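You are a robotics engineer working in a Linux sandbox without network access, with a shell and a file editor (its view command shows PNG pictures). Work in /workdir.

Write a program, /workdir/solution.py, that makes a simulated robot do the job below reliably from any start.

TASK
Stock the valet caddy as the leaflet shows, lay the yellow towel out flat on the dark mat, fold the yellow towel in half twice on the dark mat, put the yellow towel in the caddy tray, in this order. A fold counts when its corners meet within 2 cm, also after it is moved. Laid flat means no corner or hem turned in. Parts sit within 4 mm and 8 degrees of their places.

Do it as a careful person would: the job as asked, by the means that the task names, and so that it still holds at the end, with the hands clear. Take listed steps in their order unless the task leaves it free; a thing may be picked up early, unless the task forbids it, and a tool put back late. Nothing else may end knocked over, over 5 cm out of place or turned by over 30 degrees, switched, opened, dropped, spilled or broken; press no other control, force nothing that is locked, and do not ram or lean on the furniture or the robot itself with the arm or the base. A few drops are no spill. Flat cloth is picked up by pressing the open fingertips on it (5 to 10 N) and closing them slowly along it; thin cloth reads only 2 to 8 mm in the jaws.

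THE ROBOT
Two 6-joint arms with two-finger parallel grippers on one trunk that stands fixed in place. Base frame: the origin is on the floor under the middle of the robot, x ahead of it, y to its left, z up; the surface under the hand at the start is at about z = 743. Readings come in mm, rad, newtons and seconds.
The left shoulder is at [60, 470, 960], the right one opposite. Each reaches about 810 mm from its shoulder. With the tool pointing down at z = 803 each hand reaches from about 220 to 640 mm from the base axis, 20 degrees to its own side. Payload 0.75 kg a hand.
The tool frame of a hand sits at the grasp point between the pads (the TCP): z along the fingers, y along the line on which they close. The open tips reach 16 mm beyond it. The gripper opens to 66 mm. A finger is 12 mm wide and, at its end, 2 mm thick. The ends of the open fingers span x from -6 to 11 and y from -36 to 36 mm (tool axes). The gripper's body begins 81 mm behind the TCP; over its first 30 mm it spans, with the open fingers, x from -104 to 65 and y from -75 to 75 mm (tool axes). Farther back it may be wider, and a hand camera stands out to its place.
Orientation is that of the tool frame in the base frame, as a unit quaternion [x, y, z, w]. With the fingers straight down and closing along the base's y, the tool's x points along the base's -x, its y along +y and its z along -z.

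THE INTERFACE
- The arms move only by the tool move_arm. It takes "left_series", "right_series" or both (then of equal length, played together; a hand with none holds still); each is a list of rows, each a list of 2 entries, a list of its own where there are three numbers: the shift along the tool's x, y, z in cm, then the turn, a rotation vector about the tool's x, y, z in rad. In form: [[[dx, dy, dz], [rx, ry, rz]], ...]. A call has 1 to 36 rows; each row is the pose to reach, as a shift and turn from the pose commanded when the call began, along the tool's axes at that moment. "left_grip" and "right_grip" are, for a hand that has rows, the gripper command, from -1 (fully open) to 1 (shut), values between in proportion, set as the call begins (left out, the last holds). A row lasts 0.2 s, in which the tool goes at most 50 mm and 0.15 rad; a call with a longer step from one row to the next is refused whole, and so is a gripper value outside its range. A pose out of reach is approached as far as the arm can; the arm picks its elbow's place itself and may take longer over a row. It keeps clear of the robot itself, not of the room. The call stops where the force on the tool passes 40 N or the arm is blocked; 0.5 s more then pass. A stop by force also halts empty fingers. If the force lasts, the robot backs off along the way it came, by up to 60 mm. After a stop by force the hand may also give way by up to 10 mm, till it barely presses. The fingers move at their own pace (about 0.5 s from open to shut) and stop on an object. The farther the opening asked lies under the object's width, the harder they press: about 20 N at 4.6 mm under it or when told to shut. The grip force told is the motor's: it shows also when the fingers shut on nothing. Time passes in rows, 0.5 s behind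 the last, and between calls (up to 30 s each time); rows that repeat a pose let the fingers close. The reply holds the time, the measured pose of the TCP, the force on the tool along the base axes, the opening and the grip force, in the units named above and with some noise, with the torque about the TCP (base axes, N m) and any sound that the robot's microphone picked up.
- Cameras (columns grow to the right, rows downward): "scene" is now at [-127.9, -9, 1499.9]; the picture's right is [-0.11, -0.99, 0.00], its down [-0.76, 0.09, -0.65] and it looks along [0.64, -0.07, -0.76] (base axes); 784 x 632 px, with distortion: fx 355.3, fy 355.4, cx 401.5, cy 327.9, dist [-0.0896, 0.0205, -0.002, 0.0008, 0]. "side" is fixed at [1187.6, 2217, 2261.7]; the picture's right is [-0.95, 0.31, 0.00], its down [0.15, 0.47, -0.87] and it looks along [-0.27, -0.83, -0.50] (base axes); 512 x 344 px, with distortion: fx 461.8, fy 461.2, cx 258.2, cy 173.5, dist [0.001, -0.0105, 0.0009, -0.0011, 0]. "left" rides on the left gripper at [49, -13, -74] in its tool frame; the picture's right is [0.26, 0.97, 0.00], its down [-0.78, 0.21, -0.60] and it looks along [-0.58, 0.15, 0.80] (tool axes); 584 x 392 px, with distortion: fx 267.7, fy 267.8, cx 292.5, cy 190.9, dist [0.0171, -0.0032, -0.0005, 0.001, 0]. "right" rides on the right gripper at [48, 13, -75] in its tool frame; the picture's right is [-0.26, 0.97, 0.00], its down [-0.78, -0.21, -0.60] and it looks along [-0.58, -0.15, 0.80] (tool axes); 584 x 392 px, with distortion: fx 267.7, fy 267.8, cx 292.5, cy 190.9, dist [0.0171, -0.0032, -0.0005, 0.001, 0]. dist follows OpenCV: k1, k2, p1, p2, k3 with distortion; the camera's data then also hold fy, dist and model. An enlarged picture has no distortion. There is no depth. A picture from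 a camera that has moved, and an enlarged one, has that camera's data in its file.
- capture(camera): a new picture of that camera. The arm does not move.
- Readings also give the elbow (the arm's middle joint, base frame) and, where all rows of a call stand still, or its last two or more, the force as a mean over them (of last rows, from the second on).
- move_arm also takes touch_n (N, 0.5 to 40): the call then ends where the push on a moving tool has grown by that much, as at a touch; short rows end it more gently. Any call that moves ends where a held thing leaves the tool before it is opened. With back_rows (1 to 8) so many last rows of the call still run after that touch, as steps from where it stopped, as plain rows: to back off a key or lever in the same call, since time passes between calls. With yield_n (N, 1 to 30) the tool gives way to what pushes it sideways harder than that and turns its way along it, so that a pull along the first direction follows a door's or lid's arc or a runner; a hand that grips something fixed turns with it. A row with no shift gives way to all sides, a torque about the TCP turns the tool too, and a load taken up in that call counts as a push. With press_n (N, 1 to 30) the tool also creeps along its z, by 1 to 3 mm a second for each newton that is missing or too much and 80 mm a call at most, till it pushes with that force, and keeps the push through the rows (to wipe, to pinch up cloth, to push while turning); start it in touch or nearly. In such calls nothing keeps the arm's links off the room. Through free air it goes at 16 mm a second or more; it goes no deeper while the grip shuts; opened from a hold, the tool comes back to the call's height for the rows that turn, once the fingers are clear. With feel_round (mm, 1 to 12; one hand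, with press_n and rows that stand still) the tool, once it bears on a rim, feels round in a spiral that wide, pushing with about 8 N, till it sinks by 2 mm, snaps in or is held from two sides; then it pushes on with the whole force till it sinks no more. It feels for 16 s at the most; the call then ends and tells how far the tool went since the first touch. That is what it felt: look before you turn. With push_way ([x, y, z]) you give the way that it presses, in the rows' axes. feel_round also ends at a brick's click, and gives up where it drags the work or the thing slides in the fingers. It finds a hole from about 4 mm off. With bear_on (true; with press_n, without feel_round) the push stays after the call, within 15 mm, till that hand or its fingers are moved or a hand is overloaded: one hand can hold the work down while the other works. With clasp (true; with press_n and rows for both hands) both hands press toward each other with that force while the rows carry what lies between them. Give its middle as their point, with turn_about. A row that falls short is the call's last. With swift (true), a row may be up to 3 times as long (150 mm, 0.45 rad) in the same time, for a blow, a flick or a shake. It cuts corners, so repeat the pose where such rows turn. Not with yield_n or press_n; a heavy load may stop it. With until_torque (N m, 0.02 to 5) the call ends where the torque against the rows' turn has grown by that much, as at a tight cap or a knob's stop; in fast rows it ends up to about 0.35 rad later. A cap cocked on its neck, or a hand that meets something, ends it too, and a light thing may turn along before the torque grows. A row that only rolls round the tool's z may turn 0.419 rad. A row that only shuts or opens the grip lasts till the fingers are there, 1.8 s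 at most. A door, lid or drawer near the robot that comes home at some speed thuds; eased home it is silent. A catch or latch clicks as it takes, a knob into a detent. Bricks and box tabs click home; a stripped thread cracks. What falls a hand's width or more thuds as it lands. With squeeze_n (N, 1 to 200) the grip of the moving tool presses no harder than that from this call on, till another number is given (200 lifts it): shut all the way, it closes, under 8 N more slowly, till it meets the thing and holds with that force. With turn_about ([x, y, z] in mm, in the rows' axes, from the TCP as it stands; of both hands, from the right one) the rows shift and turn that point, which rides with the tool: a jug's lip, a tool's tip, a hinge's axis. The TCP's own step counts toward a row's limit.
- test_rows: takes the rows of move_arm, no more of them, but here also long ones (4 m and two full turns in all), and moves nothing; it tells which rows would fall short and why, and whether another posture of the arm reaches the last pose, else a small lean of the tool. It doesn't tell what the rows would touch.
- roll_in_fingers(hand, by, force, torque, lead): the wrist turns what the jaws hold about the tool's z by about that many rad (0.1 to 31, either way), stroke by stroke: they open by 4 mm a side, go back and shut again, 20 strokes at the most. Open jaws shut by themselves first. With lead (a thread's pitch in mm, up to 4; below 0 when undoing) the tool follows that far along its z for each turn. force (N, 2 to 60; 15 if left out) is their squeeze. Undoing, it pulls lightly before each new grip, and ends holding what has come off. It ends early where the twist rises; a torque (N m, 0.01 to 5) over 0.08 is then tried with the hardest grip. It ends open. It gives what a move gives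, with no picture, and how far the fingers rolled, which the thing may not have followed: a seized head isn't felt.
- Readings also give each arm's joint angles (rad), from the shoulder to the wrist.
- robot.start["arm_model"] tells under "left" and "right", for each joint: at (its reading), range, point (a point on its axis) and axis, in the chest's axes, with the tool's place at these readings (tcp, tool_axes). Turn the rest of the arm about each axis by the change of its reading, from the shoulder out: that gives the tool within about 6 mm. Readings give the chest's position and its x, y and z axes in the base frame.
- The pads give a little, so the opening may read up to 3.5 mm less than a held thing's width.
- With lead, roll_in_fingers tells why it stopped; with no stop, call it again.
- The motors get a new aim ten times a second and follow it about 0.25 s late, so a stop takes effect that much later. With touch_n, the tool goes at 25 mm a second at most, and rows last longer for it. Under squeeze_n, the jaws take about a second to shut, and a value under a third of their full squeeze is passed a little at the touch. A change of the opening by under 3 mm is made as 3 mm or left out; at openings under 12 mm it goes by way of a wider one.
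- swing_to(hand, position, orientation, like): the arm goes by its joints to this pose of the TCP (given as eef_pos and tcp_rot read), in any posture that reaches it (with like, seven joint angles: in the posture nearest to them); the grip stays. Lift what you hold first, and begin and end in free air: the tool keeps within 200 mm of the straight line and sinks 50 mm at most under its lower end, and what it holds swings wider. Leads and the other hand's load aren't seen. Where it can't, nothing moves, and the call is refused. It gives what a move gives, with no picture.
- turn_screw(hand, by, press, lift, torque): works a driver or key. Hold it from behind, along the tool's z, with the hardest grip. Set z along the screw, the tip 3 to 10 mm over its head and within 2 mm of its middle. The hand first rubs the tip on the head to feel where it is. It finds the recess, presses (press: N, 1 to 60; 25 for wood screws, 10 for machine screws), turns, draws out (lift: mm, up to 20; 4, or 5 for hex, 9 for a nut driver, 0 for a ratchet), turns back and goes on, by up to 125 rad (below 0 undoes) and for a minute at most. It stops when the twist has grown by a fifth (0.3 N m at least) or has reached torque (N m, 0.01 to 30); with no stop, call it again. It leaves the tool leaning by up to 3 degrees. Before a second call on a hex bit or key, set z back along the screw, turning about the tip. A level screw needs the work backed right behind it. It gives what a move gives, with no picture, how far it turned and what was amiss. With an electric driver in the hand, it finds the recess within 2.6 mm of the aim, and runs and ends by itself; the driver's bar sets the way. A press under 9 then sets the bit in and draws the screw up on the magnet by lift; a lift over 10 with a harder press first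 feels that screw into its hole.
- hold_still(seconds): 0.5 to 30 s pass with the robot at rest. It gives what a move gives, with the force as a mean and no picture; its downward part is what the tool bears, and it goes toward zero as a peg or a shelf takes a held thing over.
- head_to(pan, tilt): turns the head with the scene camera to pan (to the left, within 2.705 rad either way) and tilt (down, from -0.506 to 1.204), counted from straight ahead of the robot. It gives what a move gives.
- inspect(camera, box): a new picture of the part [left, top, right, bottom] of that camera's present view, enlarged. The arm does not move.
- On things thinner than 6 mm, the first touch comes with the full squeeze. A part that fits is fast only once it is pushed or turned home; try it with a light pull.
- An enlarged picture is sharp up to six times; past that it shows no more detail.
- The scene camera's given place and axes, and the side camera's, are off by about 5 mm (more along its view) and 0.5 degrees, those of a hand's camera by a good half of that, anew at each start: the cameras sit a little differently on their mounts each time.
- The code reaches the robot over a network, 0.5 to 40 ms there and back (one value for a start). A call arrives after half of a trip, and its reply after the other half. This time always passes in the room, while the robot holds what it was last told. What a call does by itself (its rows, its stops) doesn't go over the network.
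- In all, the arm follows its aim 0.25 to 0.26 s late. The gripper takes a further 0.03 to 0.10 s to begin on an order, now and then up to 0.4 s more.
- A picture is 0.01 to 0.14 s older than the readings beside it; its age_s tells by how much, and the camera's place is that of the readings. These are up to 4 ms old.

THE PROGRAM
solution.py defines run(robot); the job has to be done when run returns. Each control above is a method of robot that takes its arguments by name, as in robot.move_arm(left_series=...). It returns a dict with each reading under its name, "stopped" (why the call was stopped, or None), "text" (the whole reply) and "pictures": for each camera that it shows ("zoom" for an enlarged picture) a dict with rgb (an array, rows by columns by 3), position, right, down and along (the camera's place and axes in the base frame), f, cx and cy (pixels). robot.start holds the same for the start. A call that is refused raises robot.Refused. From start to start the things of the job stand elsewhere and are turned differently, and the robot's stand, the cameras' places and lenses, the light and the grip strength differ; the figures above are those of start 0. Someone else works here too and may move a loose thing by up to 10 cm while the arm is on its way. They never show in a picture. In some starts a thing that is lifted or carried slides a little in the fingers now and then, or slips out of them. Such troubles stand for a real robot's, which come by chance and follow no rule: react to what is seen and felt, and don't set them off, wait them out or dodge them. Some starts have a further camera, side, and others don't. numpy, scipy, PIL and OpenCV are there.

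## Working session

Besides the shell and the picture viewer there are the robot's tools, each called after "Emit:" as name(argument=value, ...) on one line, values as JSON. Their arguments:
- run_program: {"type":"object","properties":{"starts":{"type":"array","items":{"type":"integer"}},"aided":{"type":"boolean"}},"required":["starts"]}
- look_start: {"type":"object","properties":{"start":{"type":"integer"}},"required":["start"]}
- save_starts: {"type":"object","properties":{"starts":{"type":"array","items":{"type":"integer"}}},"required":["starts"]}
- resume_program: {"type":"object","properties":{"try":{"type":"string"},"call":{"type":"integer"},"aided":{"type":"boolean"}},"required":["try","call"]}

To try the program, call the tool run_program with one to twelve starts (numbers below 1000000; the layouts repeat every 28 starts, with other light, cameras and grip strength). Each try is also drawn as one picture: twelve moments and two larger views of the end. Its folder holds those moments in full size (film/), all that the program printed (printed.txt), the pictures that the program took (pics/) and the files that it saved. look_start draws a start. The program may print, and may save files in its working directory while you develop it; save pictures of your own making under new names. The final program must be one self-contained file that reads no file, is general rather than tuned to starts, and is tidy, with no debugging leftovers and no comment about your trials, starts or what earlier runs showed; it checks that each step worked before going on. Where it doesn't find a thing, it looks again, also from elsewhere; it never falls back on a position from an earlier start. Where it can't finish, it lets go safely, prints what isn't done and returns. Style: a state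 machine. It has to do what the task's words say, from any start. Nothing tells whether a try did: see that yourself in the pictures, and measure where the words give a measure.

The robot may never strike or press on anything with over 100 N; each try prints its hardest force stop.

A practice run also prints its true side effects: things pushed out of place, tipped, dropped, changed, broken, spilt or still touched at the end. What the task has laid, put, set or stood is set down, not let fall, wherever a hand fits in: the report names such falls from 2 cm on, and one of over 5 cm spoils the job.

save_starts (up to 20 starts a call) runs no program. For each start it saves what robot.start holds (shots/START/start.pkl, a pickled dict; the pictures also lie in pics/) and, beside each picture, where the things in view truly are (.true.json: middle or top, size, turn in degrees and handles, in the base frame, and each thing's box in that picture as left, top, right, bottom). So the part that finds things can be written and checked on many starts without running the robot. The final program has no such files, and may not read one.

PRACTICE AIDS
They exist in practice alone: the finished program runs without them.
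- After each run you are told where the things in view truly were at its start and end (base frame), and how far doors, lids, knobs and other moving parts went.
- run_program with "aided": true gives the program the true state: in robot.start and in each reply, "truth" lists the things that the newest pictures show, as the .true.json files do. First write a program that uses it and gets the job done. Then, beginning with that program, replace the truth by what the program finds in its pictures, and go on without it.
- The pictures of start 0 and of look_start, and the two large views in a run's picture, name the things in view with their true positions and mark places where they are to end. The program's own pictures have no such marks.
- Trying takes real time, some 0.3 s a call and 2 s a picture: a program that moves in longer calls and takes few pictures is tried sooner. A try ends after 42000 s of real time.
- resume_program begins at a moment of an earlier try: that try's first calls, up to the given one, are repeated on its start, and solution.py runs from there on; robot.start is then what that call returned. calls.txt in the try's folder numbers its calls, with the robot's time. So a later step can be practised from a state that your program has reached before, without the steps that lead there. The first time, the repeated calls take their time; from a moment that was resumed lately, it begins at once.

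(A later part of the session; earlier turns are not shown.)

```bash
cd /workdir && cat src/80_stock* src/50_handling*
```

```text
# ---------------------------------------------------------------- the job

class State(Enum):
    CALIBRATE = auto()
    READ_LEAFLET = auto()
    FIND_CADDY = auto()
    FIND_PARTS = auto()
    NEXT_PART = auto()
    HAND_OVER = auto()
    SEAT_PART = auto()
    CHECK_STOCK = auto()
    FIND_TOWEL = auto()
    DRAW_OUT = auto()
    DOUBLE = auto()
    TAKE_SECOND = auto()
    TAKE_CORNERS = auto()
    SPREAD = auto()
    SMOOTH = auto()
    FOLD_ONCE = auto()
    FOLD_AGAIN = auto()
    STOW = auto()
    DONE = auto()


class Stocking:
    """The states that find the bench's things and stock the caddy."""

    def __init__(self, robot):
        self.rig = Rig(robot)
        self.first_views = [View(picture) for name, picture in robot.start["pictures"].items() if name != "side"]
        self.failures = Counter()
        self.mat = self.caddy = self.layout = self.part = None
        self.feet = {}          # where the parts stand that are not yet in the caddy
        self.seated = []

    def standing(self, but=None):
        loose = [(part.shape, foot) for part, foot in self.feet.items() if part is not but]
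        return loose + [(part.shape, self.seat_of(part)) for part in self.seated]

    def seat_of(self, part):
        return at(self.caddy.world(self.layout[part]), HOLE_Z)

    def level_at(self, xy):
        return MAT_Z if np.all(np.abs(self.mat.local(xy)) < MAT_HALF) else BENCH_Z

    def looks(self, arm, targets, distance, turn=0):
        """Views down on some points; each further turn takes them from another side."""
        views = []
        for target in targets:
            places = arm.viewpoints(target, distance, HOVER_Z + 40)
            if places:
                self.rig.travel(arm, places[turn % len(places)], height=HOVER_Z + 40,
                                opening=FULL_OPENING, pause=2)
                views.append(self.rig.look(arm))
        return views

    def calibrate(self):
        rig, turn = self.rig, self.failures[State.CALIBRATE]
        mat = self.mat or rough_mat(self.first_views)
        middle = mat.origin if mat else rig.left.shoulder[:2] * [1, 0] + [400.0, 0.0]
        for arm in rig.arms:
            rig.rest(arm)
        shots = [shot for arm in rig.arms for shot in survey(rig, arm, middle, 1 - 0.06 * turn)]
        self.mat = rough_mat([view for _, view in shots])
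        if self.mat is None:
            raise Trouble("the mat is not to be seen")
        self.mat, misfit = calibrate(rig, self.mat, shots)
        trace('cal', self.mat.origin, self.mat.yaw * 1000, misfit)  # dev
        keep('cal', dict(mat=self.mat, L=(rig.left.offsets, rig.left.mount), R=(rig.right.offsets, rig.right.mount)))  # dev
        if misfit > 0.6:
            raise Trouble("the pictures of the mat do not agree")
        for arm in rig.arms:
            balance_white(arm, self.mat, [view for own, view in shots if own is arm])
        return State.READ_LEAFLET

    def read_leaflet(self):
        rig, arm, turn = self.rig, self.rig.right, self.failures[State.READ_LEAFLET]
        for sideways in (-200, -80, -320, 40, 160):
            target = at(self.mat.world([MAT_HALF[0] + 90, sideways - 30 * turn]), 850.0 - 20 * turn)
            place = arm.aimed(target, 400, 0.0, np.array([0.7 - 0.1 * turn, 0.0]))
            if not arm.reaches(place):
                continue
            rig.go({arm: place}, opening=FULL_OPENING, pause=2)
            view = rig.look(arm)
            keep('leaf', view)  # dev
            for corners in caddy_drawings(view)[:3]:
                close = rig.enlarge(arm, view, view.origin + 400 * view.sight(corners) @ view.axes.T, 8)
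                keep('leafz', close)  # dev
                for outline in caddy_drawings(close)[:2]:
                    self.layout = read_drawing(close, outline)
                    if self.layout:
                        trace('leaflet', sideways, [self.layout[part][0] for part in PARTS])  # dev
                        return State.FIND_CADDY
        raise Trouble("the leaflet could not be read")

    def refined_caddy(self, view, caddy):
        for part in self.seated:
            view = without(view, part.shape, at(caddy.world(self.layout[part]), HOLE_Z))
        return measure_caddy(view, caddy, [self.layout[part] for part in self.seated])

    def locate_caddy(self, turn=0):
        arm, views = self.rig.right, []
        around = self.caddy.origin if self.caddy else self.mat.world([0.0, -2 * MAT_HALF[1]])
        for shift in ([0, 0], [0, -150], [120, 0], [-100, 0], [0, 150]):
            views += self.looks(arm, [at(around + shift, BLOCK_Z)], 420, turn)
            caddy, sure = find_caddy(views, around - 250, around + 250)
            trace('caddy', sure, caddy and caddy.origin)  # dev
            if sure > 0.45:
                for view in self.looks(arm, [at(caddy.world(BLOCK.mean(0)), BLOCK_Z)], 330, turn):
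                    views.append(view)
                    caddy = find_caddy([view], caddy.origin - 30, caddy.origin + 30)[0] or caddy
                    caddy = self.refined_caddy(view, caddy)
                    if caddy:
                        self.caddy = caddy
                        return view
        raise Trouble("the caddy is not to be seen")

    def find_caddy(self):
        self.locate_caddy(self.failures[State.FIND_CADDY])
        self.rig.rest(self.rig.right)
        return State.FIND_PARTS

    def find_parts(self):
        rig, turn = self.rig, sum(self.failures.values())
        wanted = [part for part in PARTS if part not in self.seated]
        low, high = self.mat.origin + WORK_AREA
        views = []
        for arm, rows, least in ((rig.left, (480, 330), 0.45), (rig.left, (180, 40), 0.4),
                                 (rig.right, (-100, -350), 0.3)):
            rig.rest(rig.other(arm))
            spots = [[-130, rows[1]], [-130, rows[0]], [20, rows[0]], [20, rows[1]]]
            views += self.looks(arm, at(self.mat.world(spots), 800.0), 360, turn)
            found = find_parts(views, wanted, low, high)
            keep('items', views)  # dev
            trace('parts', *[(part.colour, xy, sure) for part, (xy, sure) in found.items()])  # dev
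            self.feet = {part: at(xy, self.level_at(xy)) for part, (xy, sure) in found.items() if sure > least}
            if len(self.feet) == len(wanted) and (turn == 0 or arm is rig.right):
                return State.NEXT_PART
        raise Trouble("not all parts are to be seen")

    def next_part(self):
        if not self.feet:
            return State.CHECK_STOCK
        middle = self.handover_spot()
        self.part = min(self.feet, key=lambda part: (part.shape is STICK, self.layout[part][0] != 0,
                                                     length(self.feet[part] - middle)))
        near = length(self.feet[self.part][:2] - self.rig.right.shoulder[:2]) < 570
        return State.SEAT_PART if near else State.HAND_OVER

    def handover_spot(self, part=None):
        """A free spot on the mat, as near to both shoulders as may be."""
        spots = self.mat.world(plan_grid(30 - MAT_HALF, MAT_HALF - 29, 10.0).reshape(-1, 2))
        cost = np.max([length(spots - arm.shoulder[:2]) for arm in self.rig.arms], 0)
        cost += 2 * np.maximum(DECK_X + 125 - spots[:, 0], 0)
        for _, foot in self.standing(but=part) if part else []:
            cost += 3 * np.maximum(90 - length(spots - foot[:2]), 0)
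        return at(spots[cost.argmin()], MAT_Z)

    def hand_over(self):
        rig, part = self.rig, self.part
        standing = self.standing(but=part)
        rig.rest(rig.right)
        pick_up(rig, rig.left, part, self.feet[part], grips(part), standing)
        self.feet[part] = set_down(rig, rig.left, self.handover_spot(part), standing)
        return State.SEAT_PART

    def seat_part(self):
        rig, arm, part = self.rig, self.rig.right, self.part
        rig.rest(rig.left)
        standing = self.standing(but=part)
        load = best_grip(rig, arm, grips(part), self.seat_of(part), standing)[0]
        pick_up(rig, arm, part, self.feet[part], [load], standing)
        yaw = best_grip(rig, arm, [arm.load], self.seat_of(part), standing)[1].yaw
        peek = 7 * heading(yaw)     # so that the hole shows beside the held part
        carry(rig, arm, at(self.seat_of(part)[:2] + peek, BLOCK_Z + 30), yaw, standing)
        for attempt in range(3):
            view = check_load(rig, arm, play=3.0 if attempt else 1.2)
            view = without(view, part.shape, arm.place.world(arm.load.foot))
            caddy = self.refined_caddy(view, self.caddy)
            if caddy is None:
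                raise Trouble("the caddy is not where it was")
            trace('  caddy moved', caddy.origin - self.caddy.origin, (caddy.yaw - self.caddy.yaw) * 1000)  # dev
            self.caddy = caddy
            nudge = 1.5 * (attempt > 0) * heading(2.4 * (attempt + 2 * self.failures[State.SEAT_PART]))
            if sink_into(rig, arm, self.seat_of(part)[:2] + nudge, yaw):
                release(rig, arm)
                report(part)  # dev
                del self.feet[part]
                self.seated.append(part)
                return State.NEXT_PART if self.in_its_hole(rig.look(arm), part) else State.CHECK_STOCK
            rig.go({arm: [arm.load.place(at(self.seat_of(part)[:2] + shift, BLOCK_Z + 25), yaw)
                          for shift in (0.0, peek)]}, speed=50, pause=2)
        raise Trouble(f"the {part.name} does not go into its hole")

    def in_its_hole(self, view, part):
        seat = self.seat_of(part)
        sure = find_parts([view], [part], seat[:2] - 6, seat[:2] + 6, HOLE_Z)[part][1]
        trace('  seated', part.colour, sure)  # dev
        return sure > 0.35

    def check_stock(self):
        """Looks at the caddy, and again from other sides at each part that does not show in its hole."""
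        arm = self.rig.right
        view = self.locate_caddy(self.failures[State.CHECK_STOCK])
        keep('stock', view, caddy=self.caddy)  # dev
        missing = []
        for part in self.seated:
            top = self.seat_of(part) + part.shape.height * UP
            closer = (other for turn in range(4) for other in self.looks(arm, [top], 240, turn))
            if not any(self.in_its_hole(seen, part) for seen in itertools.chain([view], closer)):
                missing.append(part)
        self.rig.rest(arm)
        self.seated = [part for part in self.seated if part not in missing]
        if missing:
            raise Trouble(f"the {missing[0].name} does not stand in its hole")
        return State.FIND_TOWEL if len(self.seated) == len(PARTS) else State.FIND_PARTS

    def let_go(self):
        """Stands a held part on the mat and raises both hands."""
        for arm in self.rig.arms:
            arm.load = arm.load and felt_load(arm)
            if arm.load:
                self.feet[self.part] = set_down(self.rig, arm, self.handover_spot(self.part),
                                                self.standing(but=self.part))


# ---------------------------------------------------------------- handling the parts

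HOVER_Z = 905.0     # the open fingers clear the bottles


def hand_points(opening):
    """Points on the fingers, the camera and the gripper's body, in the tool's axes."""
    points = []
    for (z0, xs0, ys0), (z1, xs1, ys1) in zip(FINGER_SECTIONS, FINGER_SECTIONS[1:]):
        for share in np.linspace(0, 1, 5):
            xs, ys = (np.add(a, share * np.subtract(b, a)) for a, b in ((xs0, xs1), (ys0, ys1)))
            points += [[x, side * (opening / 2 + y), z0 + share * (z1 - z0)] for side in (1, -1)
                       for x in np.linspace(*xs, 3) for y in np.linspace(*ys, 3)]
    points += [[x, y, -62] for x in (35, 55, 75) for y in (-35, 0, 35)]
    points += [[x, y, -81] for x in np.linspace(-104, 65, 9) for y in np.linspace(-75, 75, 7)]
    return np.array(points)


def clearance(place, opening, standing):
    """How far the hand at a place stays from the robot's deck and the standing parts."""
    points = place.world(hand_points(opening))
    gaps = [np.maximum(points[:, 0] - DECK_X, points[:, 2] - DECK_Z) - 10]
    for shape, foot in standing:
        apart, above = length(points[:, :2] - foot[:2]), points[:, 2] - foot[2]
        gaps += [np.maximum(apart - shape.radius, above - shape.height + shape.cap),
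                 np.maximum(apart - shape.top_radius, above - shape.height)]
    return np.min(gaps)


@dataclass
class Load:
    """How an upright part sits in the fingers: its foot in the tool's axes, and how far the
    tool leans along its heading."""
    part: Part
    foot: np.ndarray
    pitch: float

    @classmethod
    def planned(cls, part, pitch):
        return cls(part, part.shape.grip * np.array([math.sin(pitch), 0.0, math.cos(pitch)]), pitch)

    @property
    def shape(self):
        return self.part.shape

    @property
    def axis(self):
        return -np.array([math.sin(self.pitch), 0.0, math.cos(self.pitch)])

    @property
    def opening(self):
        return 2 * self.shape.radius + 11

    def place(self, foot, yaw):
        """The tool's place with the part upright on this foot."""
        place = Place(np.zeros(3), yaw, self.pitch * heading(yaw))
        return place.shifted(foot - place.world(self.foot))


def ranked_grips(arm, loads, foot, standing):
    """Pairs of load and tool place for a part standing on this foot, the best first."""
    found = []
    for load, roll in itertools.product(loads, np.arange(-2.6, 2.61, 0.13)):
        place = load.place(foot, arm.azimuth(foot) + roll)
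        gap = clearance(place, load.opening, standing)
        found.append((min(gap, 8) + 0.3 * min(gap, 25) - 20 * abs(load.pitch) - 0.7 * abs(roll), load, place))
    spare = at(10 * heading(arm.azimuth(foot)), 50.0)
    for _, load, place in sorted(found, key=lambda entry: -entry[0]):
        if arm.reaches(place, place.shifted(spare)):
            yield load, place


def best_grip(rig, arm, loads, foot, standing):
    for load, place in itertools.islice(ranked_grips(arm, loads, foot, standing), 60):
        if foot[0] > DECK_X + 90 or rig.allows(arm, place.shifted([-4.0, 0.0, 0.0])):
            trace('  grip gap', clearance(place, load.opening, standing), 'pitch', load.pitch, 'roll', place.yaw - arm.azimuth(foot))  # dev
            return load, place
    raise Trouble(f"the {arm.name} hand does not reach {np.round(foot)}")


def grips(part):
    return [Load.planned(part, pitch) for pitch in (0.0, 0.12, -0.12, 0.25, -0.25, 0.4, -0.4)]


def measure_held(view, tool, load, play):
    """The load as the hand's picture shows it, however far it has slid along its axis and
    within some play across it; None if the part's edges do not show."""
    def changed(values, slide):
        foot = load.foot - (slide + values[3]) * load.axis + [values[0], values[2], 0.0]
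        return replace(load, foot=foot, pitch=load.pitch + (values[0] - values[1]) / load.shape.height)

    def edges(moved):
        return part_edges(load.shape, tool.world(moved.foot), tool.axes @ moved.axis, view.origin)

    spans = [play, 2.5, play / 3, 3.5]
    fits = [(*fit_edges(view, lambda values: edges(changed(values, slide)), spans, load.part.colour), slide)
            for slide in (0, 6, -6, 12, 18, 24, 30, 36)]
    values, contrast, slide = max(fits, key=lambda fit: fit[1] * (1 - 0.005 * abs(fit[2])))
    trace('  held', values, slide, contrast)  # dev
    return replace(changed(values, slide), pitch=load.pitch) if contrast > 0.2 else None


def felt_load(arm):
    """The load as the fingers' opening tells it: as it was, slid down to its cap, or gone."""
    load, shape = arm.load, arm.load.shape
    if abs(arm.width - 2 * shape.radius) < 7:
        return load
    if abs(arm.width - 2 * shape.top_radius) < 6:
        slide = max(shape.height - shape.cap + load.foot @ load.axis, 0.0)
        return replace(load, foot=load.foot - slide * load.axis)
    return None


def feel_load(arm):
    arm.load = felt_load(arm)
    if arm.load is None:
        raise Trouble("a part is not in the fingers")


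def check_load(rig, arm, play=1.2):
    """Makes sure that the part is still in the fingers, and takes in how it sits there."""
    feel_load(arm)
    view = rig.look(arm)
    keep('held', view, tool=arm.place, load=(arm.load.foot, arm.load.pitch, arm.load.shape.height), part=arm.load.part.name)  # dev
    arm.load = measure_held(view, arm.place, arm.load, play) or arm.load
    return view


def pick_up(rig, arm, part, foot, loads, standing):
    """Takes an upright part, after a close look for it, and lifts it a little."""
    for _ in range(3):
        load, place = best_grip(rig, arm, loads, foot, standing)
        hover = arm.within_reach(place.at_height(HOVER_Z))
        rig.travel(arm, hover, height=HOVER_Z + 30, opening=load.opening, pause=2)
        view = rig.look(arm)
        xy, sure = find_parts([view], [part], foot[:2] - 110, foot[:2] + 110)[part]
        keep('hover', view, part=part.name, foot=foot)  # dev
        seen = measure_standing(view, part, at(xy, foot[2])) if sure > 0.35 else None
        trace(part.colour, 'seen', sure, xy - foot[:2], None if seen is None else seen - foot)  # dev
        if seen is None:
            break
        moved, foot = length(seen - foot), seen
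        if moved < 15:
            return grasp(rig, arm, load, foot, place.yaw)
    raise Trouble(f"the {part.name} is not where it was")


def grasp(rig, arm, load, foot, yaw):
    place = load.place(foot, yaw)
    above = place.at_height(foot[2] + load.shape.height + TIP + 10)
    rig.go({arm: above}, speed=80, pause=3)
    rig.settle(arm, above, within=2.0)
    if rig.move({arm: place}, touch_n=14, pause=2) and arm.place.point[2] > place.point[2] + 8:
        rig.go({arm: above}, speed=80)
        raise Trouble("the fingers met something on the way down")
    rig.settle(arm, place, within=2.0, tries=2)
    rig.stay([arm], 3, opening=0.0)
    up = UP @ arm.place.axes
    arm.load = Load(load.part, arm.place.local(foot) * [1, 0, 1], math.atan2(-up[0], -up[2]))
    trace('  shut', arm.width, arm.place.local(foot), up * 1000)  # dev
    rig.move({arm: arm.load.place(foot + 25 * UP, yaw)}, speed=80, pause=1)
    check_load(rig, arm, play=4.0)


def carry(rig, arm, foot, yaw, standing, lowest=BENCH_Z + 25):
    """Brings the held part's foot to a point, as low as the standing parts allow."""
    load, here = arm.load, arm.place
    start = here.world(load.foot)
    shares = np.linspace(0, 1, 40)
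    track = start + shares[:, None] * (foot - start)
    level = max(lowest, start[2], foot[2])
    for level in np.arange(level, BENCH_Z + 165, 15):
        places = [load.place(at(point, level), here.yaw + share * (yaw - here.yaw))
                  for point, share in zip(track, shares)]
        if (all(clearance(place, arm.width, standing) > 25 for place in places)
                and np.all(track[:, 0] > DECK_X + load.shape.radius + 20)
                and all(level > other[2] + shape.height + 22
                        or length(track[:, :2] - other[:2]).min() > shape.radius + load.shape.radius + 25
                        for shape, other in standing)):
            break
    path = [arm.within_reach(load.place(at(start, level), here.yaw)),
            arm.within_reach(load.place(at(foot, level), yaw)), load.place(foot, yaw)]
    trace('  carry at', level)  # dev
    for goal, speed in zip(path, (100, 180, 80)):
        goal = goal.shifted(goal.axes @ (load.foot - arm.load.foot))
        if length(goal.point - arm.place.point) > 6:
            stopped = rig.move({arm: goal}, speed=speed, pause=2)
            feel_load(arm)
            if stopped:
                raise Trouble(f"a carry ended early: {stopped}")


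def release(rig, arm):
    """Opens a little and draws the fingers straight up off the part."""
    load, arm.load = arm.load, None
    rig.stay([arm], 3, opening=load.opening - 2)
    here = arm.place
    rise = here.world(load.foot)[2] + load.shape.height + TIP + 15 - here.point[2]
    rig.go({arm: here.shifted(0.4 * rise * UP)}, speed=50)
    rig.go({arm: arm.within_reach(here.shifted(rise * UP))}, speed=100)
    rig.go({arm: arm.within_reach(here.at_height(HOVER_Z + 30))})


def set_down(rig, arm, spot, standing):
    """Stands the held part on a spot and lets go; returns its foot."""
    yaw = best_grip(rig, arm, [arm.load], spot, standing)[1].yaw
    carry(rig, arm, spot + 30 * UP, yaw, standing)
    check_load(rig, arm)
    rig.go({arm: arm.load.place(spot + 10 * UP, yaw)}, speed=50, pause=1)
    for _ in range(3):
        rig.move({arm: arm.load.place(spot - 3 * UP, yaw)}, touch_n=12, pause=2)
        foot = arm.place.world(arm.load.foot)
        trace('  set', foot - spot, arm.force)  # dev
        if foot[2] < spot[2] + 3:
            break
    release(rig, arm)
    return at(foot, spot[2])


def sink_into(rig, arm, hole, yaw):
    """Lowers the held part into a hole; tells whether it went in and down to the bottom."""
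    load, rim = arm.load, at(hole, BLOCK_Z)
    for height in (12, 6):
        rig.go({arm: load.place(rim + height * UP, yaw)}, speed=40, pause=3)
    rig.settle(arm, load.place(rim + 6 * UP, yaw), load.foot, within=0.8, tries=4)
    here = arm.place
    stopped = rig.move({arm: here.shifted(rim - 9 * UP - here.world(load.foot))}, touch_n=14, pause=2)
    trace('  enter', bool(stopped), arm.place.world(load.foot) - rim, arm.force)  # dev
    if arm.place.world(load.foot)[2] > BLOCK_Z - 4.5:
        return False
    for _ in range(3):
        stopped = rig.move({arm: load.place(at(hole, HOLE_Z), yaw)}, touch_n=14, pause=2)
        trace('  sink', bool(stopped), arm.place.world(load.foot) - rim, arm.force)  # dev
        if arm.place.world(load.foot)[2] < HOLE_Z + 6:
            break
    return arm.place.world(load.foot)[2] < HOLE_Z + 14
```

```bash
cd /workdir && cat src/40_kit* src/30_calib*
```

```text
# ---------------------------------------------------------------- seeing the kit

@dataclass(frozen=True)
class Shape:
    """A turned part: its size, and the height above its foot at which it is gripped."""
    height: float
    radius: float
    top_radius: float
    shoulder: float
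    cap: float
    grip: float


BOTTLE = Shape(height=120.0, radius=21.0, top_radius=12.3, shoulder=88.0, cap=16.0, grip=66.0)
STICK = Shape(height=85.0, radius=12.0, top_radius=12.0, shoulder=85.0, cap=0.0, grip=65.0)


@dataclass(frozen=True)
class Part:
    name: str
    shape: Shape
    colour: str


PARTS = [Part("glass cleaner bottle", BOTTLE, "blue"), Part("wax bottle", BOTTLE, "orange"),
         Part("wheel cleaner bottle", BOTTLE, "red"), Part("touch-up paint stick", STICK, "black"),
         Part("lacquer stick", STICK, "white"), Part("door seal stick", STICK, "green"),
         Part("lock oil stick", STICK, "purple")]
# Hue and its tolerance in degrees, and the least saturation.
HUES = {"red": (0, 11, 0.5), "orange": (22, 10, 0.55), "yellow": (47, 14, 0.36), "green": (127, 28, 0.25),
        "teal": (188, 14, 0.25), "blue": (220, 14, 0.5), "purple": (270, 22, 0.22)}

# The caddy in its own frame: a block with holes, and the tray toward -y.
BLOCK_Z, HOLE_Z, TRAY_Z = 780.0, 748.0, 744.0
BLOCK = np.array([[-102.0, 42.0], [102.0, 42.0], [102.0, 161.0], [-102.0, 161.0]])
TRAY_MIDDLE, TRAY_HALF = np.array([0.0, -59.0]), 96.0
HOLES = {BOTTLE: np.array([[x, 126.5] for x in (-68.0, 0.0, 68.0)]),
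         STICK: np.array([[x, 67.5] for x in (-76.5, -25.5, 25.5, 76.5)])}
HOLE_PLAY = 2.0


def ramp(value, low, high):
    return np.clip((value - low) / (high - low), 0, 1)


def likeness(rgb, colour):
    """How much each pixel looks like a colour, from 0 to 1."""
    hue, saturation, value = cv2.split(cv2.cvtColor(blurred(rgb, 0.8) / 255, cv2.COLOR_RGB2HSV))
    light = np.percentile(value, 85)
    if colour == "white":
        return ramp(saturation, 0.13, 0.07) * ramp(value, 0.85 * light, 1.12 * light)
    if colour == "black":
        around = cv2.morphologyEx(value, cv2.MORPH_CLOSE, np.ones((45, 45)))
        return ramp(value / (around + 0.02), 0.8, 0.55) * ramp(saturation * value, 0.1, 0.06)
    middle, tolerance, least = HUES[colour]
    return (ramp(np.abs((hue - middle + 180) % 360 - 180), 1.2 * tolerance, 0.8 * tolerance)
            * ramp(saturation, 0.85 * least, 1.15 * least) * ramp(value, 0.08, 0.16))


def plan_grid(low, high, step):
    """Points on the bench, indexed by x and then by y."""
    return np.dstack(np.meshgrid(*(np.arange(a, b, step) for a, b in zip(low, high)), indexing="ij"))


def ring(radius, count=32):
    """A circle as short edge segments."""
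    angles = np.linspace(0, 2 * math.pi, count, endpoint=False)
    return radius * heading(angles[:, None] + [0.0, 0.02])


def line(start, end, count=10):
    shares = np.linspace(0.05, 0.95, count)[:, None] + [0.0, 0.01]
    return start + shares[..., None] * (end - start)


def fit_edges(view, model, spans, colour=None):
    """The values, each within its span, at which the model's edge segments best meet edges
    in the picture, and the contrast along them there. With a colour, each segment has a third
    point, on the side where that colour is to be."""
    spans = np.array(spans, float)
    values = np.zeros(len(spans))
    steps = np.linspace(-1, 1, {2: 61, 3: 21, 4: 11}[len(spans)])
    trials = np.array(list(itertools.product(steps, repeat=len(spans))), np.float32)
    like = likeness(view.rgb, colour) if colour else None
    for share in (1.0, 0.25, 0.08):
        segments = model(values)
        seen = view.sees(segments[:, 0])
        if seen.sum() < 12:
            return values, 0.0
        pixels = view.project(segments[seen])
        normals = across(unit(pixels[:, 1] - pixels[:, 0]))
        shifts = np.array([((view.project(model(values + change)[seen, 0]) - pixels[:, 0]) * normals).sum(1)
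                           for change in np.diag(share * spans)], np.float32)
        reach = math.ceil(np.abs(shifts).sum(0).max()) + 8
        spots = pixels[:, :1] + np.arange(-reach, reach, 0.25)[:, None] * normals[:, None]

        def slope(image, width):
            return ndimage.gaussian_filter1d(pick(image, spots), 4 * width, axis=1, order=1) * 10 * width

        light = ndimage.gaussian_filter1d(pick(view.rgb, spots).mean(2), 16, axis=1)
        strength = np.sqrt(np.tanh(2 * length(slope(view.rgb, 1.0)) / (light + 25)) / 2)
        if colour:
            inward = np.sign(((pixels[:, 2] - pixels[:, 0]) * normals).sum(1))
            strength *= 1 + 0.8 * np.clip(1.5 * inward[:, None] * slope(like, 1.5), -1, 0.4)
        strength *= pick(view.free, spots) > 0.99
        stride = 4 * (steps[1] - steps[0]) * np.abs(shifts).mean(1).max()
        strength = ndimage.maximum_filter1d(strength, 1 + 2 * int(stride / 2), axis=1)
        scores = strength[np.arange(len(pixels)), np.rint((trials @ shifts + reach) * 4).astype(int)]
        best = (scores.mean(1) - 0.01 * ((values / spans + share * trials) ** 2).sum(1)).argmax()
        values = values + share * spans * trials[best]
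    return values, float(scores[best].mean() ** 2)


def part_edges(shape, foot, axis, eye):
    """The edges by which a part with this foot and axis shows to an eye, each with a point on
    the side of the body's colour, or its own start where that is neither side."""
    side = unit(np.cross(axis, eye - foot))
    plane = np.array([side, np.cross(axis, side)])      # its second axis points away from the eye
    rim, sole = ring(shape.top_radius) @ plane, ring(shape.radius - 0.3)[19:30] @ plane
    far, near = foot + shape.height * axis + rim[:17], foot + (shape.height - shape.cap) * axis + rim[19:30]
    edges = [(far, far[:, :1] - (shape.cap == 0) * 0.5 * rim[:17, :1]),
             (near, near[:, :1] - (shape.cap > 0) * 5 * axis),
             (foot + axis + sole, foot + 9 * axis + sole[:, :1])]
    tangent = math.asin(min(shape.radius / max((foot - eye) @ plane[1], 1.0), 0.9))
    for angle in (-tangent, math.pi + tangent):
        outward = shape.radius * heading(angle) @ plane
        flank = line(foot + outward + 0.1 * shape.shoulder * axis, foot + outward + shape.shoulder * axis, 14)
        edges.append((flank, flank[:, :1] - 0.5 * outward))
    return np.concatenate([np.concatenate(pair, 1) for pair in edges])


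def roundness(view, grid, z, radius):
    """How well a level circle about each point of a grid shows as an edge, from 0 to 1."""
    step = round(grid[1, 0, 0] - grid[0, 0, 0])
    points = at(plan_grid(grid[0, 0], grid[-1, -1] + 0.5, 1.0), z)
    slope = np.gradient(blurred(np.log(view.sample(blurred(view.rgb.mean(2), 0.7), points) + 12), 0.8))
    strength = np.tanh(np.hypot(*slope) / 0.04) * view.sees(points)
    offsets = plan_grid([-16, -16], [17, 17], 1.0)
    band = np.exp(-((length(offsets) - radius) / 1.2) ** 2)
    slope_angle, band_angle = np.arctan2(*slope), np.arctan2(offsets[..., 0], offsets[..., 1])
    match = sum(cv2.filter2D(strength * wave(2 * slope_angle), -1, band * wave(2 * band_angle) / band.sum())
                for wave in (np.cos, np.sin))
    return ndimage.maximum_filter(match, step)[::step, ::step]


def find_parts(views, parts, low, high, level=BENCH_Z):
    """Where the parts stand within a rectangle, and how sure each is (0 to 1)."""
    step = 3.0
    grid = plan_grid(np.subtract(low, 40), np.add(high, 40), step)
    totals, weights = ({part: np.zeros(grid.shape[:2]) for part in parts} for _ in range(2))

    def mean_over(image, radius, inner=None):
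        offsets = length(plan_grid([-36, -36], [37, 37], step))
        kernel = ((offsets <= radius) & (offsets >= (inner or 0))).astype(np.float32)
        return cv2.filter2D(image, -1, kernel / kernel.sum())

    for view in views:
        for part in parts:
            shape = part.shape
            body = likeness(view.rgb, part.colour) * view.free
            top = likeness(view.rgb, "white") * view.free if shape is BOTTLE else body
            high_up, lower = (at(grid, level + z) for z in (shape.height, 0.85 * shape.shoulder))
            face, rim = view.sample(top, high_up), shape.top_radius
            score = mean_over(face, rim - 3) - 1.1 * mean_over(face, rim + 9, rim + 3)
            if shape is BOTTLE:
                score = np.minimum(score + 0.3, 2 * mean_over(view.sample(body, lower), shape.radius - 2))
            elif part.colour == "black":
                column = [view.sample(body, at(grid, level + z)) for z in (12, 52, 68)]
                flank = sum(mean_over(face, rim - 4) - 0.8 * mean_over(face, rim + 12, rim + 4)
                            for face in column) / len(column)
                score = ramp(flank, 0.0, 0.3) * 1.8 * (roundness(view, grid, level + shape.height, rim) - 0.3)
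            elif part.colour == "white":
                capped = sum(likeness(view.rgb, other.colour) for other in PARTS if other.shape is BOTTLE)
                score = score - 3 * mean_over(view.sample(capped, high_up), rim + 7)
            weight = mean_over(view.sample(view.free, high_up), rim + 6) > 0.97
            weight = weight * ramp(-unit(high_up - view.origin)[..., 2], 0.45, 0.75)
            totals[part] += weight * np.maximum(score, 0)
            weights[part] += weight
    found = {}
    for part in parts:
        scores = totals[part] / (weights[part] + 0.3) * np.all((grid >= low) & (grid <= high), -1)
        best = np.unravel_index(scores.argmax(), scores.shape)
        found[part] = grid[best], float(scores[best])
    return found


def measure_standing(view, part, foot):
    """The foot of an upright part, refined on its edges; None if they do not show."""
    shift, contrast = fit_edges(
        view, lambda shift: part_edges(part.shape, foot + at(shift, 0.0), UP, view.origin), [10, 10], part.colour)
    return foot + at(shift, 0.0) if contrast > 0.22 else None


def without(view, shape, foot, axis=UP):
    """A copy of a view in which a part counts as hiding what is behind it."""
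    side = unit(np.cross(axis, [1.0, 0.0, 0.0]))
    circle = ring(1.0)[:, 0] @ [side, np.cross(axis, side)]
    sections = ((0.0, shape.radius), (shape.shoulder, shape.radius), (shape.height, shape.top_radius))
    return view.behind([np.vstack([foot + z * axis + (radius + 2) * circle for z, radius in sections])])


def find_caddy(views, low, high):
    """The caddy's frame within a rectangle of the bench, and how sure it is (0 to 1)."""
    step = 4.0
    grid = plan_grid(np.subtract(low, 200), np.add(high, 200), step)
    points = at(grid, BLOCK_Z)
    votes, counts = np.zeros(grid.shape[:2]), np.zeros(grid.shape[:2])
    for view in views:
        value = view.rgb.max(2)
        teal = likeness(view.rgb, "teal")
        if teal.sum() > 300:
            teal = teal * (value > 0.62 * np.percentile(value[teal > 0.5], 70))
        seen = view.sees(points) & (unit(points - view.origin)[..., 2] < -0.5)
        votes += seen * (2 * view.sample(teal, points) - 1)
        counts += seen
    evidence = (votes / np.maximum(counts, 1)).astype(np.float32)
    around, best = plan_grid([-208, -208], [209, 209], step), (0.0, None)
    for yaw in np.arange(-math.pi, math.pi, 0.06):
        local = Frame(np.zeros(2), yaw).local(around)
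        beyond = (np.abs(local) - BLOCK[2]).max(-1)
        pattern = np.where(beyond < 0, np.where(local[..., 1] > BLOCK[0, 1], 1.0, 0.25), -1.0 * (beyond < 20))
        for shape, holes in HOLES.items():
            pattern[length(local[..., None, :] - holes).min(-1) < shape.radius] = -2.0
        scores = cv2.filter2D(evidence, -1, (pattern / np.abs(pattern).sum()).astype(np.float32))
        if scores.max() > best[0]:
            best = float(scores.max()), Frame(grid[np.unravel_index(scores.argmax(), scores.shape)], yaw)
    return best[1], best[0]


def measure_caddy(view, caddy, filled=()):
    """The caddy's frame, refined on the block's outline and its empty holes; None if they do
    not show."""
    edges = [line(BLOCK[i - 1], BLOCK[i], 24) for i in range(4)]
    for shape, holes in HOLES.items():
        edges += [hole + ring(shape.radius + HOLE_PLAY) for hole in holes
                  if not any(length(hole - other) < 1 for other in filled)]
    edges = np.concatenate(edges)

    def moved(values):
        block = Frame(caddy.world(BLOCK.mean(0)) + values[:2], caddy.yaw + values[2])
        return Frame(block.world(-BLOCK.mean(0)), block.yaw)

    values, contrast = fit_edges(view, lambda values: at(moved(values).world(edges), BLOCK_Z), [8, 8, 0.06])
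    trace('caddy contrast', contrast)  # dev
    return moved(values) if contrast > 0.22 else None


def caddy_drawings(view):
    """The corner pixels of dark four-sided drawings on white paper, the squarest first."""
    colour = blurred(view.rgb, 0.7)
    value, chroma = colour.max(2), np.ptp(colour, axis=2)
    paper = (chroma < 0.16 * value) & (value > 0.7 * np.percentile(value[view.free], 90))
    found = []
    for contour in cv2.findContours(paper.astype(np.uint8), cv2.RETR_LIST, cv2.CHAIN_APPROX_NONE)[0]:
        area, hull = cv2.contourArea(contour), cv2.convexHull(contour)
        if area < 0.003 * view.lens[0, 0] ** 2 or len(hull) < 4:
            continue
        corners = cv2.approxPolyN(hull.astype(np.float32), 4).reshape(-1, 2)
        inside = cv2.fillConvexPoly(np.zeros(paper.shape, np.uint8), hull, 1) > 0
        red, green, blue = np.median(colour[inside], 0)
        filling = area / (cv2.contourArea(corners) + 1)
        if (len(corners) == 4 and filling > 0.88 and view.free[inside].all()
                and min(green, blue) > 1.2 * red and paper[inside].mean() < 0.3):
            found.append((filling, corners))
    return [corners for _, corners in sorted(found, key=lambda pair: -pair[0])]


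def read_drawing(view, corners):
    """Each part's hole as a drawing of the caddy from above shows it; None if it does not."""
    if cv2.contourArea(corners, oriented=True) > 0:
        corners = corners[::-1]
    outline = np.float32([[-102, -161], [102, -161], [102, 161], [-102, 161]])
    patch = plan_grid([-1, -1], [1.01, 1.01], 0.1).reshape(-1, 2)
    patch = patch[length(patch) <= 1]
    maps = {part: likeness(view.rgb, part.colour) for part in PARTS}
    maps[PARTS[4]] = ramp(view.rgb.min(2) / np.percentile(view.rgb.min(2), 90), 0.45, 0.65)
    for turn in range(4):
        warp = cv2.getPerspectiveTransform(outline, np.roll(corners, turn, 0).astype(np.float32))
        layout, clear = {}, True
        for shape, holes in HOLES.items():
            parts = [part for part in PARTS if part.shape is shape]
            spots = cv2.perspectiveTransform(holes[:, None] + (shape.radius + 8) * patch, warp)
            shares = np.array([pick(maps[part], spots).mean(1) * (part.colour != "black") for part in parts])
            trace('shares', turn, shares)  # dev
            for row, column in zip(*linear_sum_assignment(-shares)):
                layout[parts[row]] = holes[column]
                rivals = np.delete(shares[row], column).max()
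                clear &= parts[row].colour == "black" or shares[row, column] > 0.03 + 2 * rivals
        if clear:
            return layout
    return None


# ---------------------------------------------------------------- calibration on the mat

def mat_edge_pixels(view):
    """Pixels where dark grey meets the bench's beige, each with a step to its light side."""
    colour = blurred(view.rgb, 1.2)
    light = colour.mean(2)
    slope = np.dstack(np.gradient(light)[::-1])
    steep = length(slope)
    rows, columns = np.nonzero((steep > 0.07 * light + 2) & view.free)
    pixels, normal = np.c_[columns, rows].astype(float), unit(slope[rows, columns])
    before, here, after = (pick(steep, pixels + k * normal) for k in (-1, 0, 1))
    crest = (here > before) & (here >= after)
    pixels += normal * ((before - after) / np.minimum(2 * (before - 2 * here + after), -1e-3))[:, None]
    for reach in (4, 6):
        dark, bright = pick(colour, pixels - reach * normal), pick(colour, pixels + reach * normal) + 1
        ratio = dark / bright
        crest &= (ratio.mean(1) > 0.2) & (ratio.mean(1) < 0.62)
        crest &= (ratio[:, 2] > 1.08 * ratio[:, 0]) & (ratio[:, 2] < 1.9 * ratio[:, 0])
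        crest &= (ratio[:, 1] > 0.97 * ratio[:, 0]) & (ratio[:, 1] < ratio[:, 2])
        crest &= bright[:, 0] > 0.9 * bright[:, 2]
    return pixels[crest], normal[crest]


def mat_edge_points(view):
    """Those pixels laid on the mat's level, with their outward normals there."""
    pixels, normal = mat_edge_pixels(view)
    if len(pixels) == 0:
        return pixels, pixels, pixels
    points = view.on_level(pixels, MAT_Z)
    along = unit((view.on_level(pixels + across(normal), MAT_Z) - points)[:, :2])
    near = length(points - view.origin) < 3.0 * (view.origin[2] - MAT_Z)
    return pixels[near], points[near, :2], across(along)[near]


def rough_mat(views):
    """The mat's middle by a vote of the edges seen; None if too little of it shows."""
    found = [mat_edge_points(view)[1:] for view in views]
    points, normals = (np.vstack(part) for part in zip(*found))
    middle = []
    for axis, (low, high) in enumerate([(DECK_X + 130, 700), (-350, 350)]):
        square = np.abs(normals[:, axis]) > 0.9
        votes = points[square, axis] - np.sign(normals[square, axis]) * MAT_HALF[axis]
        counts, bins = np.histogram(votes, np.arange(low, high, 5.0))
        counts = ndimage.gaussian_filter1d(counts.astype(float), 5, mode="constant") * 12
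        if counts.max() < 40:
            return None
        middle.append(bins[counts.argmax()])
    return Frame(np.array(middle), 0.0)


def calibrate(rig, mat, shots):
    """Fits both arms' joint offsets and camera mounts, and the mat's place, to the mat's
    edges in the shots (pairs of arm and view). Returns the mat and the misfit in pixels."""
    spread = np.r_[np.tile([.015, .015, .02, .05, .05, .05, 3, 3, 4, .005, .005, .005], 2), 200, 200, .1]
    guess = np.r_[np.zeros(24), mat.origin, mat.yaw]
    sides = np.array([[1.0, 0.0], [0.0, 1.0], [-1.0, 0.0], [0.0, -1.0]])

    def unpack(values, arm):
        part = values[12 * rig.arms.index(arm):][:12]
        return part[:6], part[6:], Frame(values[24:26], values[26])

    def misfits(values, matches):
        errors = []
        for (arm, view), (sights, side) in zip(shots, matches):
            offsets, mount, frame = unpack(values, arm)
            origin, axes = arm.camera(view.joints, view.eye, offsets, mount)
            outward = frame.world(sides) - frame.origin
            facing = ((origin[:2] - frame.world(sides * MAT_HALF)) * outward).sum(1) > 0
            edges = at(frame.world(sides * MAT_HALF), np.where(facing, BENCH_Z, MAT_Z))
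            planes = unit(np.cross(at(across(outward), 0.0), edges - origin)) @ axes
            errors.append((sights * planes[side]).sum(1) * view.lens[0, 0])
        return np.concatenate(errors)

    values = guess.copy()
    for gate, scale in ((110, 20.0), (50, 6.0), (18, 2.0), (6, 0.6)):
        matches = []
        for arm, view in shots:
            offsets, mount, frame = unpack(values, arm)
            view.origin, view.axes = arm.camera(view.joints, view.eye, offsets, mount)
            pixels, points, normals = mat_edge_points(view)
            local = frame.local(points)
            fit = frame.local(frame.origin + normals) @ sides.T
            side = fit.argmax(1)
            beyond = ((local - (sides * MAT_HALF)[side]) * sides[side]).sum(1)
            keep = (fit.max(1, initial=0) > 0.9) & (np.abs(beyond) < gate)
            keep &= np.all(np.abs(local) < MAT_HALF + gate, 1)
            sights = unit(view.sight(pixels[keep])) if keep.any() else np.zeros((0, 3))
            matches.append((sights[::3], side[keep][::3]))

        def cost(trial):
            errors = misfits(trial, matches) / scale
            return np.r_[0.4 * np.sign(errors) * np.sqrt(np.log1p(errors ** 2)), (trial - guess) / spread]

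        values = least_squares(cost, values, x_scale=spread, max_nfev=15).x
    for arm in rig.arms:
        arm.offsets, arm.mount, mat = unpack(values, arm)
    seen = {arm: sum(len(side) for (own, _), (_, side) in zip(shots, matches) if own is arm)
            for arm in rig.arms}
    if min(seen.values()) < 200:
        return mat, math.inf
    return mat, float(np.median(np.abs(misfits(values, matches))))


BENCH_TINT = np.array([1.03, 1.0, 0.87])


def balance_white(arm, mat, views):
    """Sets a camera's gains so that the bench around the mat shows in its true tint."""
    around = plan_grid(-MAT_HALF - 30, MAT_HALF + 31, 5.0).reshape(-1, 2)
    points = at(mat.world(around[(np.abs(around) - MAT_HALF).max(1) > 12]), BENCH_Z)
    colours = np.vstack([view.sample(view.rgb, points[view.sees(points)]) for view in views])
    colours = colours[(colours.max(1) < 250) & (colours[:, 1] > np.percentile(colours[:, 1], 30))]
    gains = BENCH_TINT / np.median(colours / colours[:, 1:2], 0)
    arm.gains = arm.gains * gains / gains.min()
    trace('gains', arm.name, arm.gains)  # dev


# Looks at the mat for the left hand, mirrored for the right: the bearing off the mat as seen
# from the shoulder, the distance, the height, the roll, and the lean outward and to the left.
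SURVEY = [(-0.2, 590, 1060, 2.0, 0.4, 0.0), (-0.1, 460, 1040, 0.5, -0.1, -0.3),
          (-0.1, 460, 990, 0.5, -0.4, 0.3), (-0.1, 590, 980, -0.1, 0.7, 0.0),
          (0.3, 320, 1060, -0.5, 0.5, -0.5), (0.5, 410, 980, -1.6, -0.2, -0.2),
          (0.4, 410, 980, -2.0, 0.2, -0.1), (0.2, 350, 1040, -2.6, 0.8, 0.3)]


def survey(rig, arm, middle, stretch=1.0):
    """Looks at the mat from many sides; returns pairs of arm and view."""
    shots = []
    for swing, distance, z, roll, outward, sideways in SURVEY:
        azimuth = arm.azimuth(middle) + arm.side * swing
        way = heading(azimuth)
        place = Place(at(arm.shoulder[:2] + stretch * distance * way, z), azimuth + arm.side * roll,
                      outward * way + arm.side * sideways * across(way))
        if arm.reaches(place):
            rig.go({arm: place}, opening=FULL_OPENING, pause=2)
            shots.append((arm, rig.look(arm)))
    rig.rest(arm)
    return shots
```

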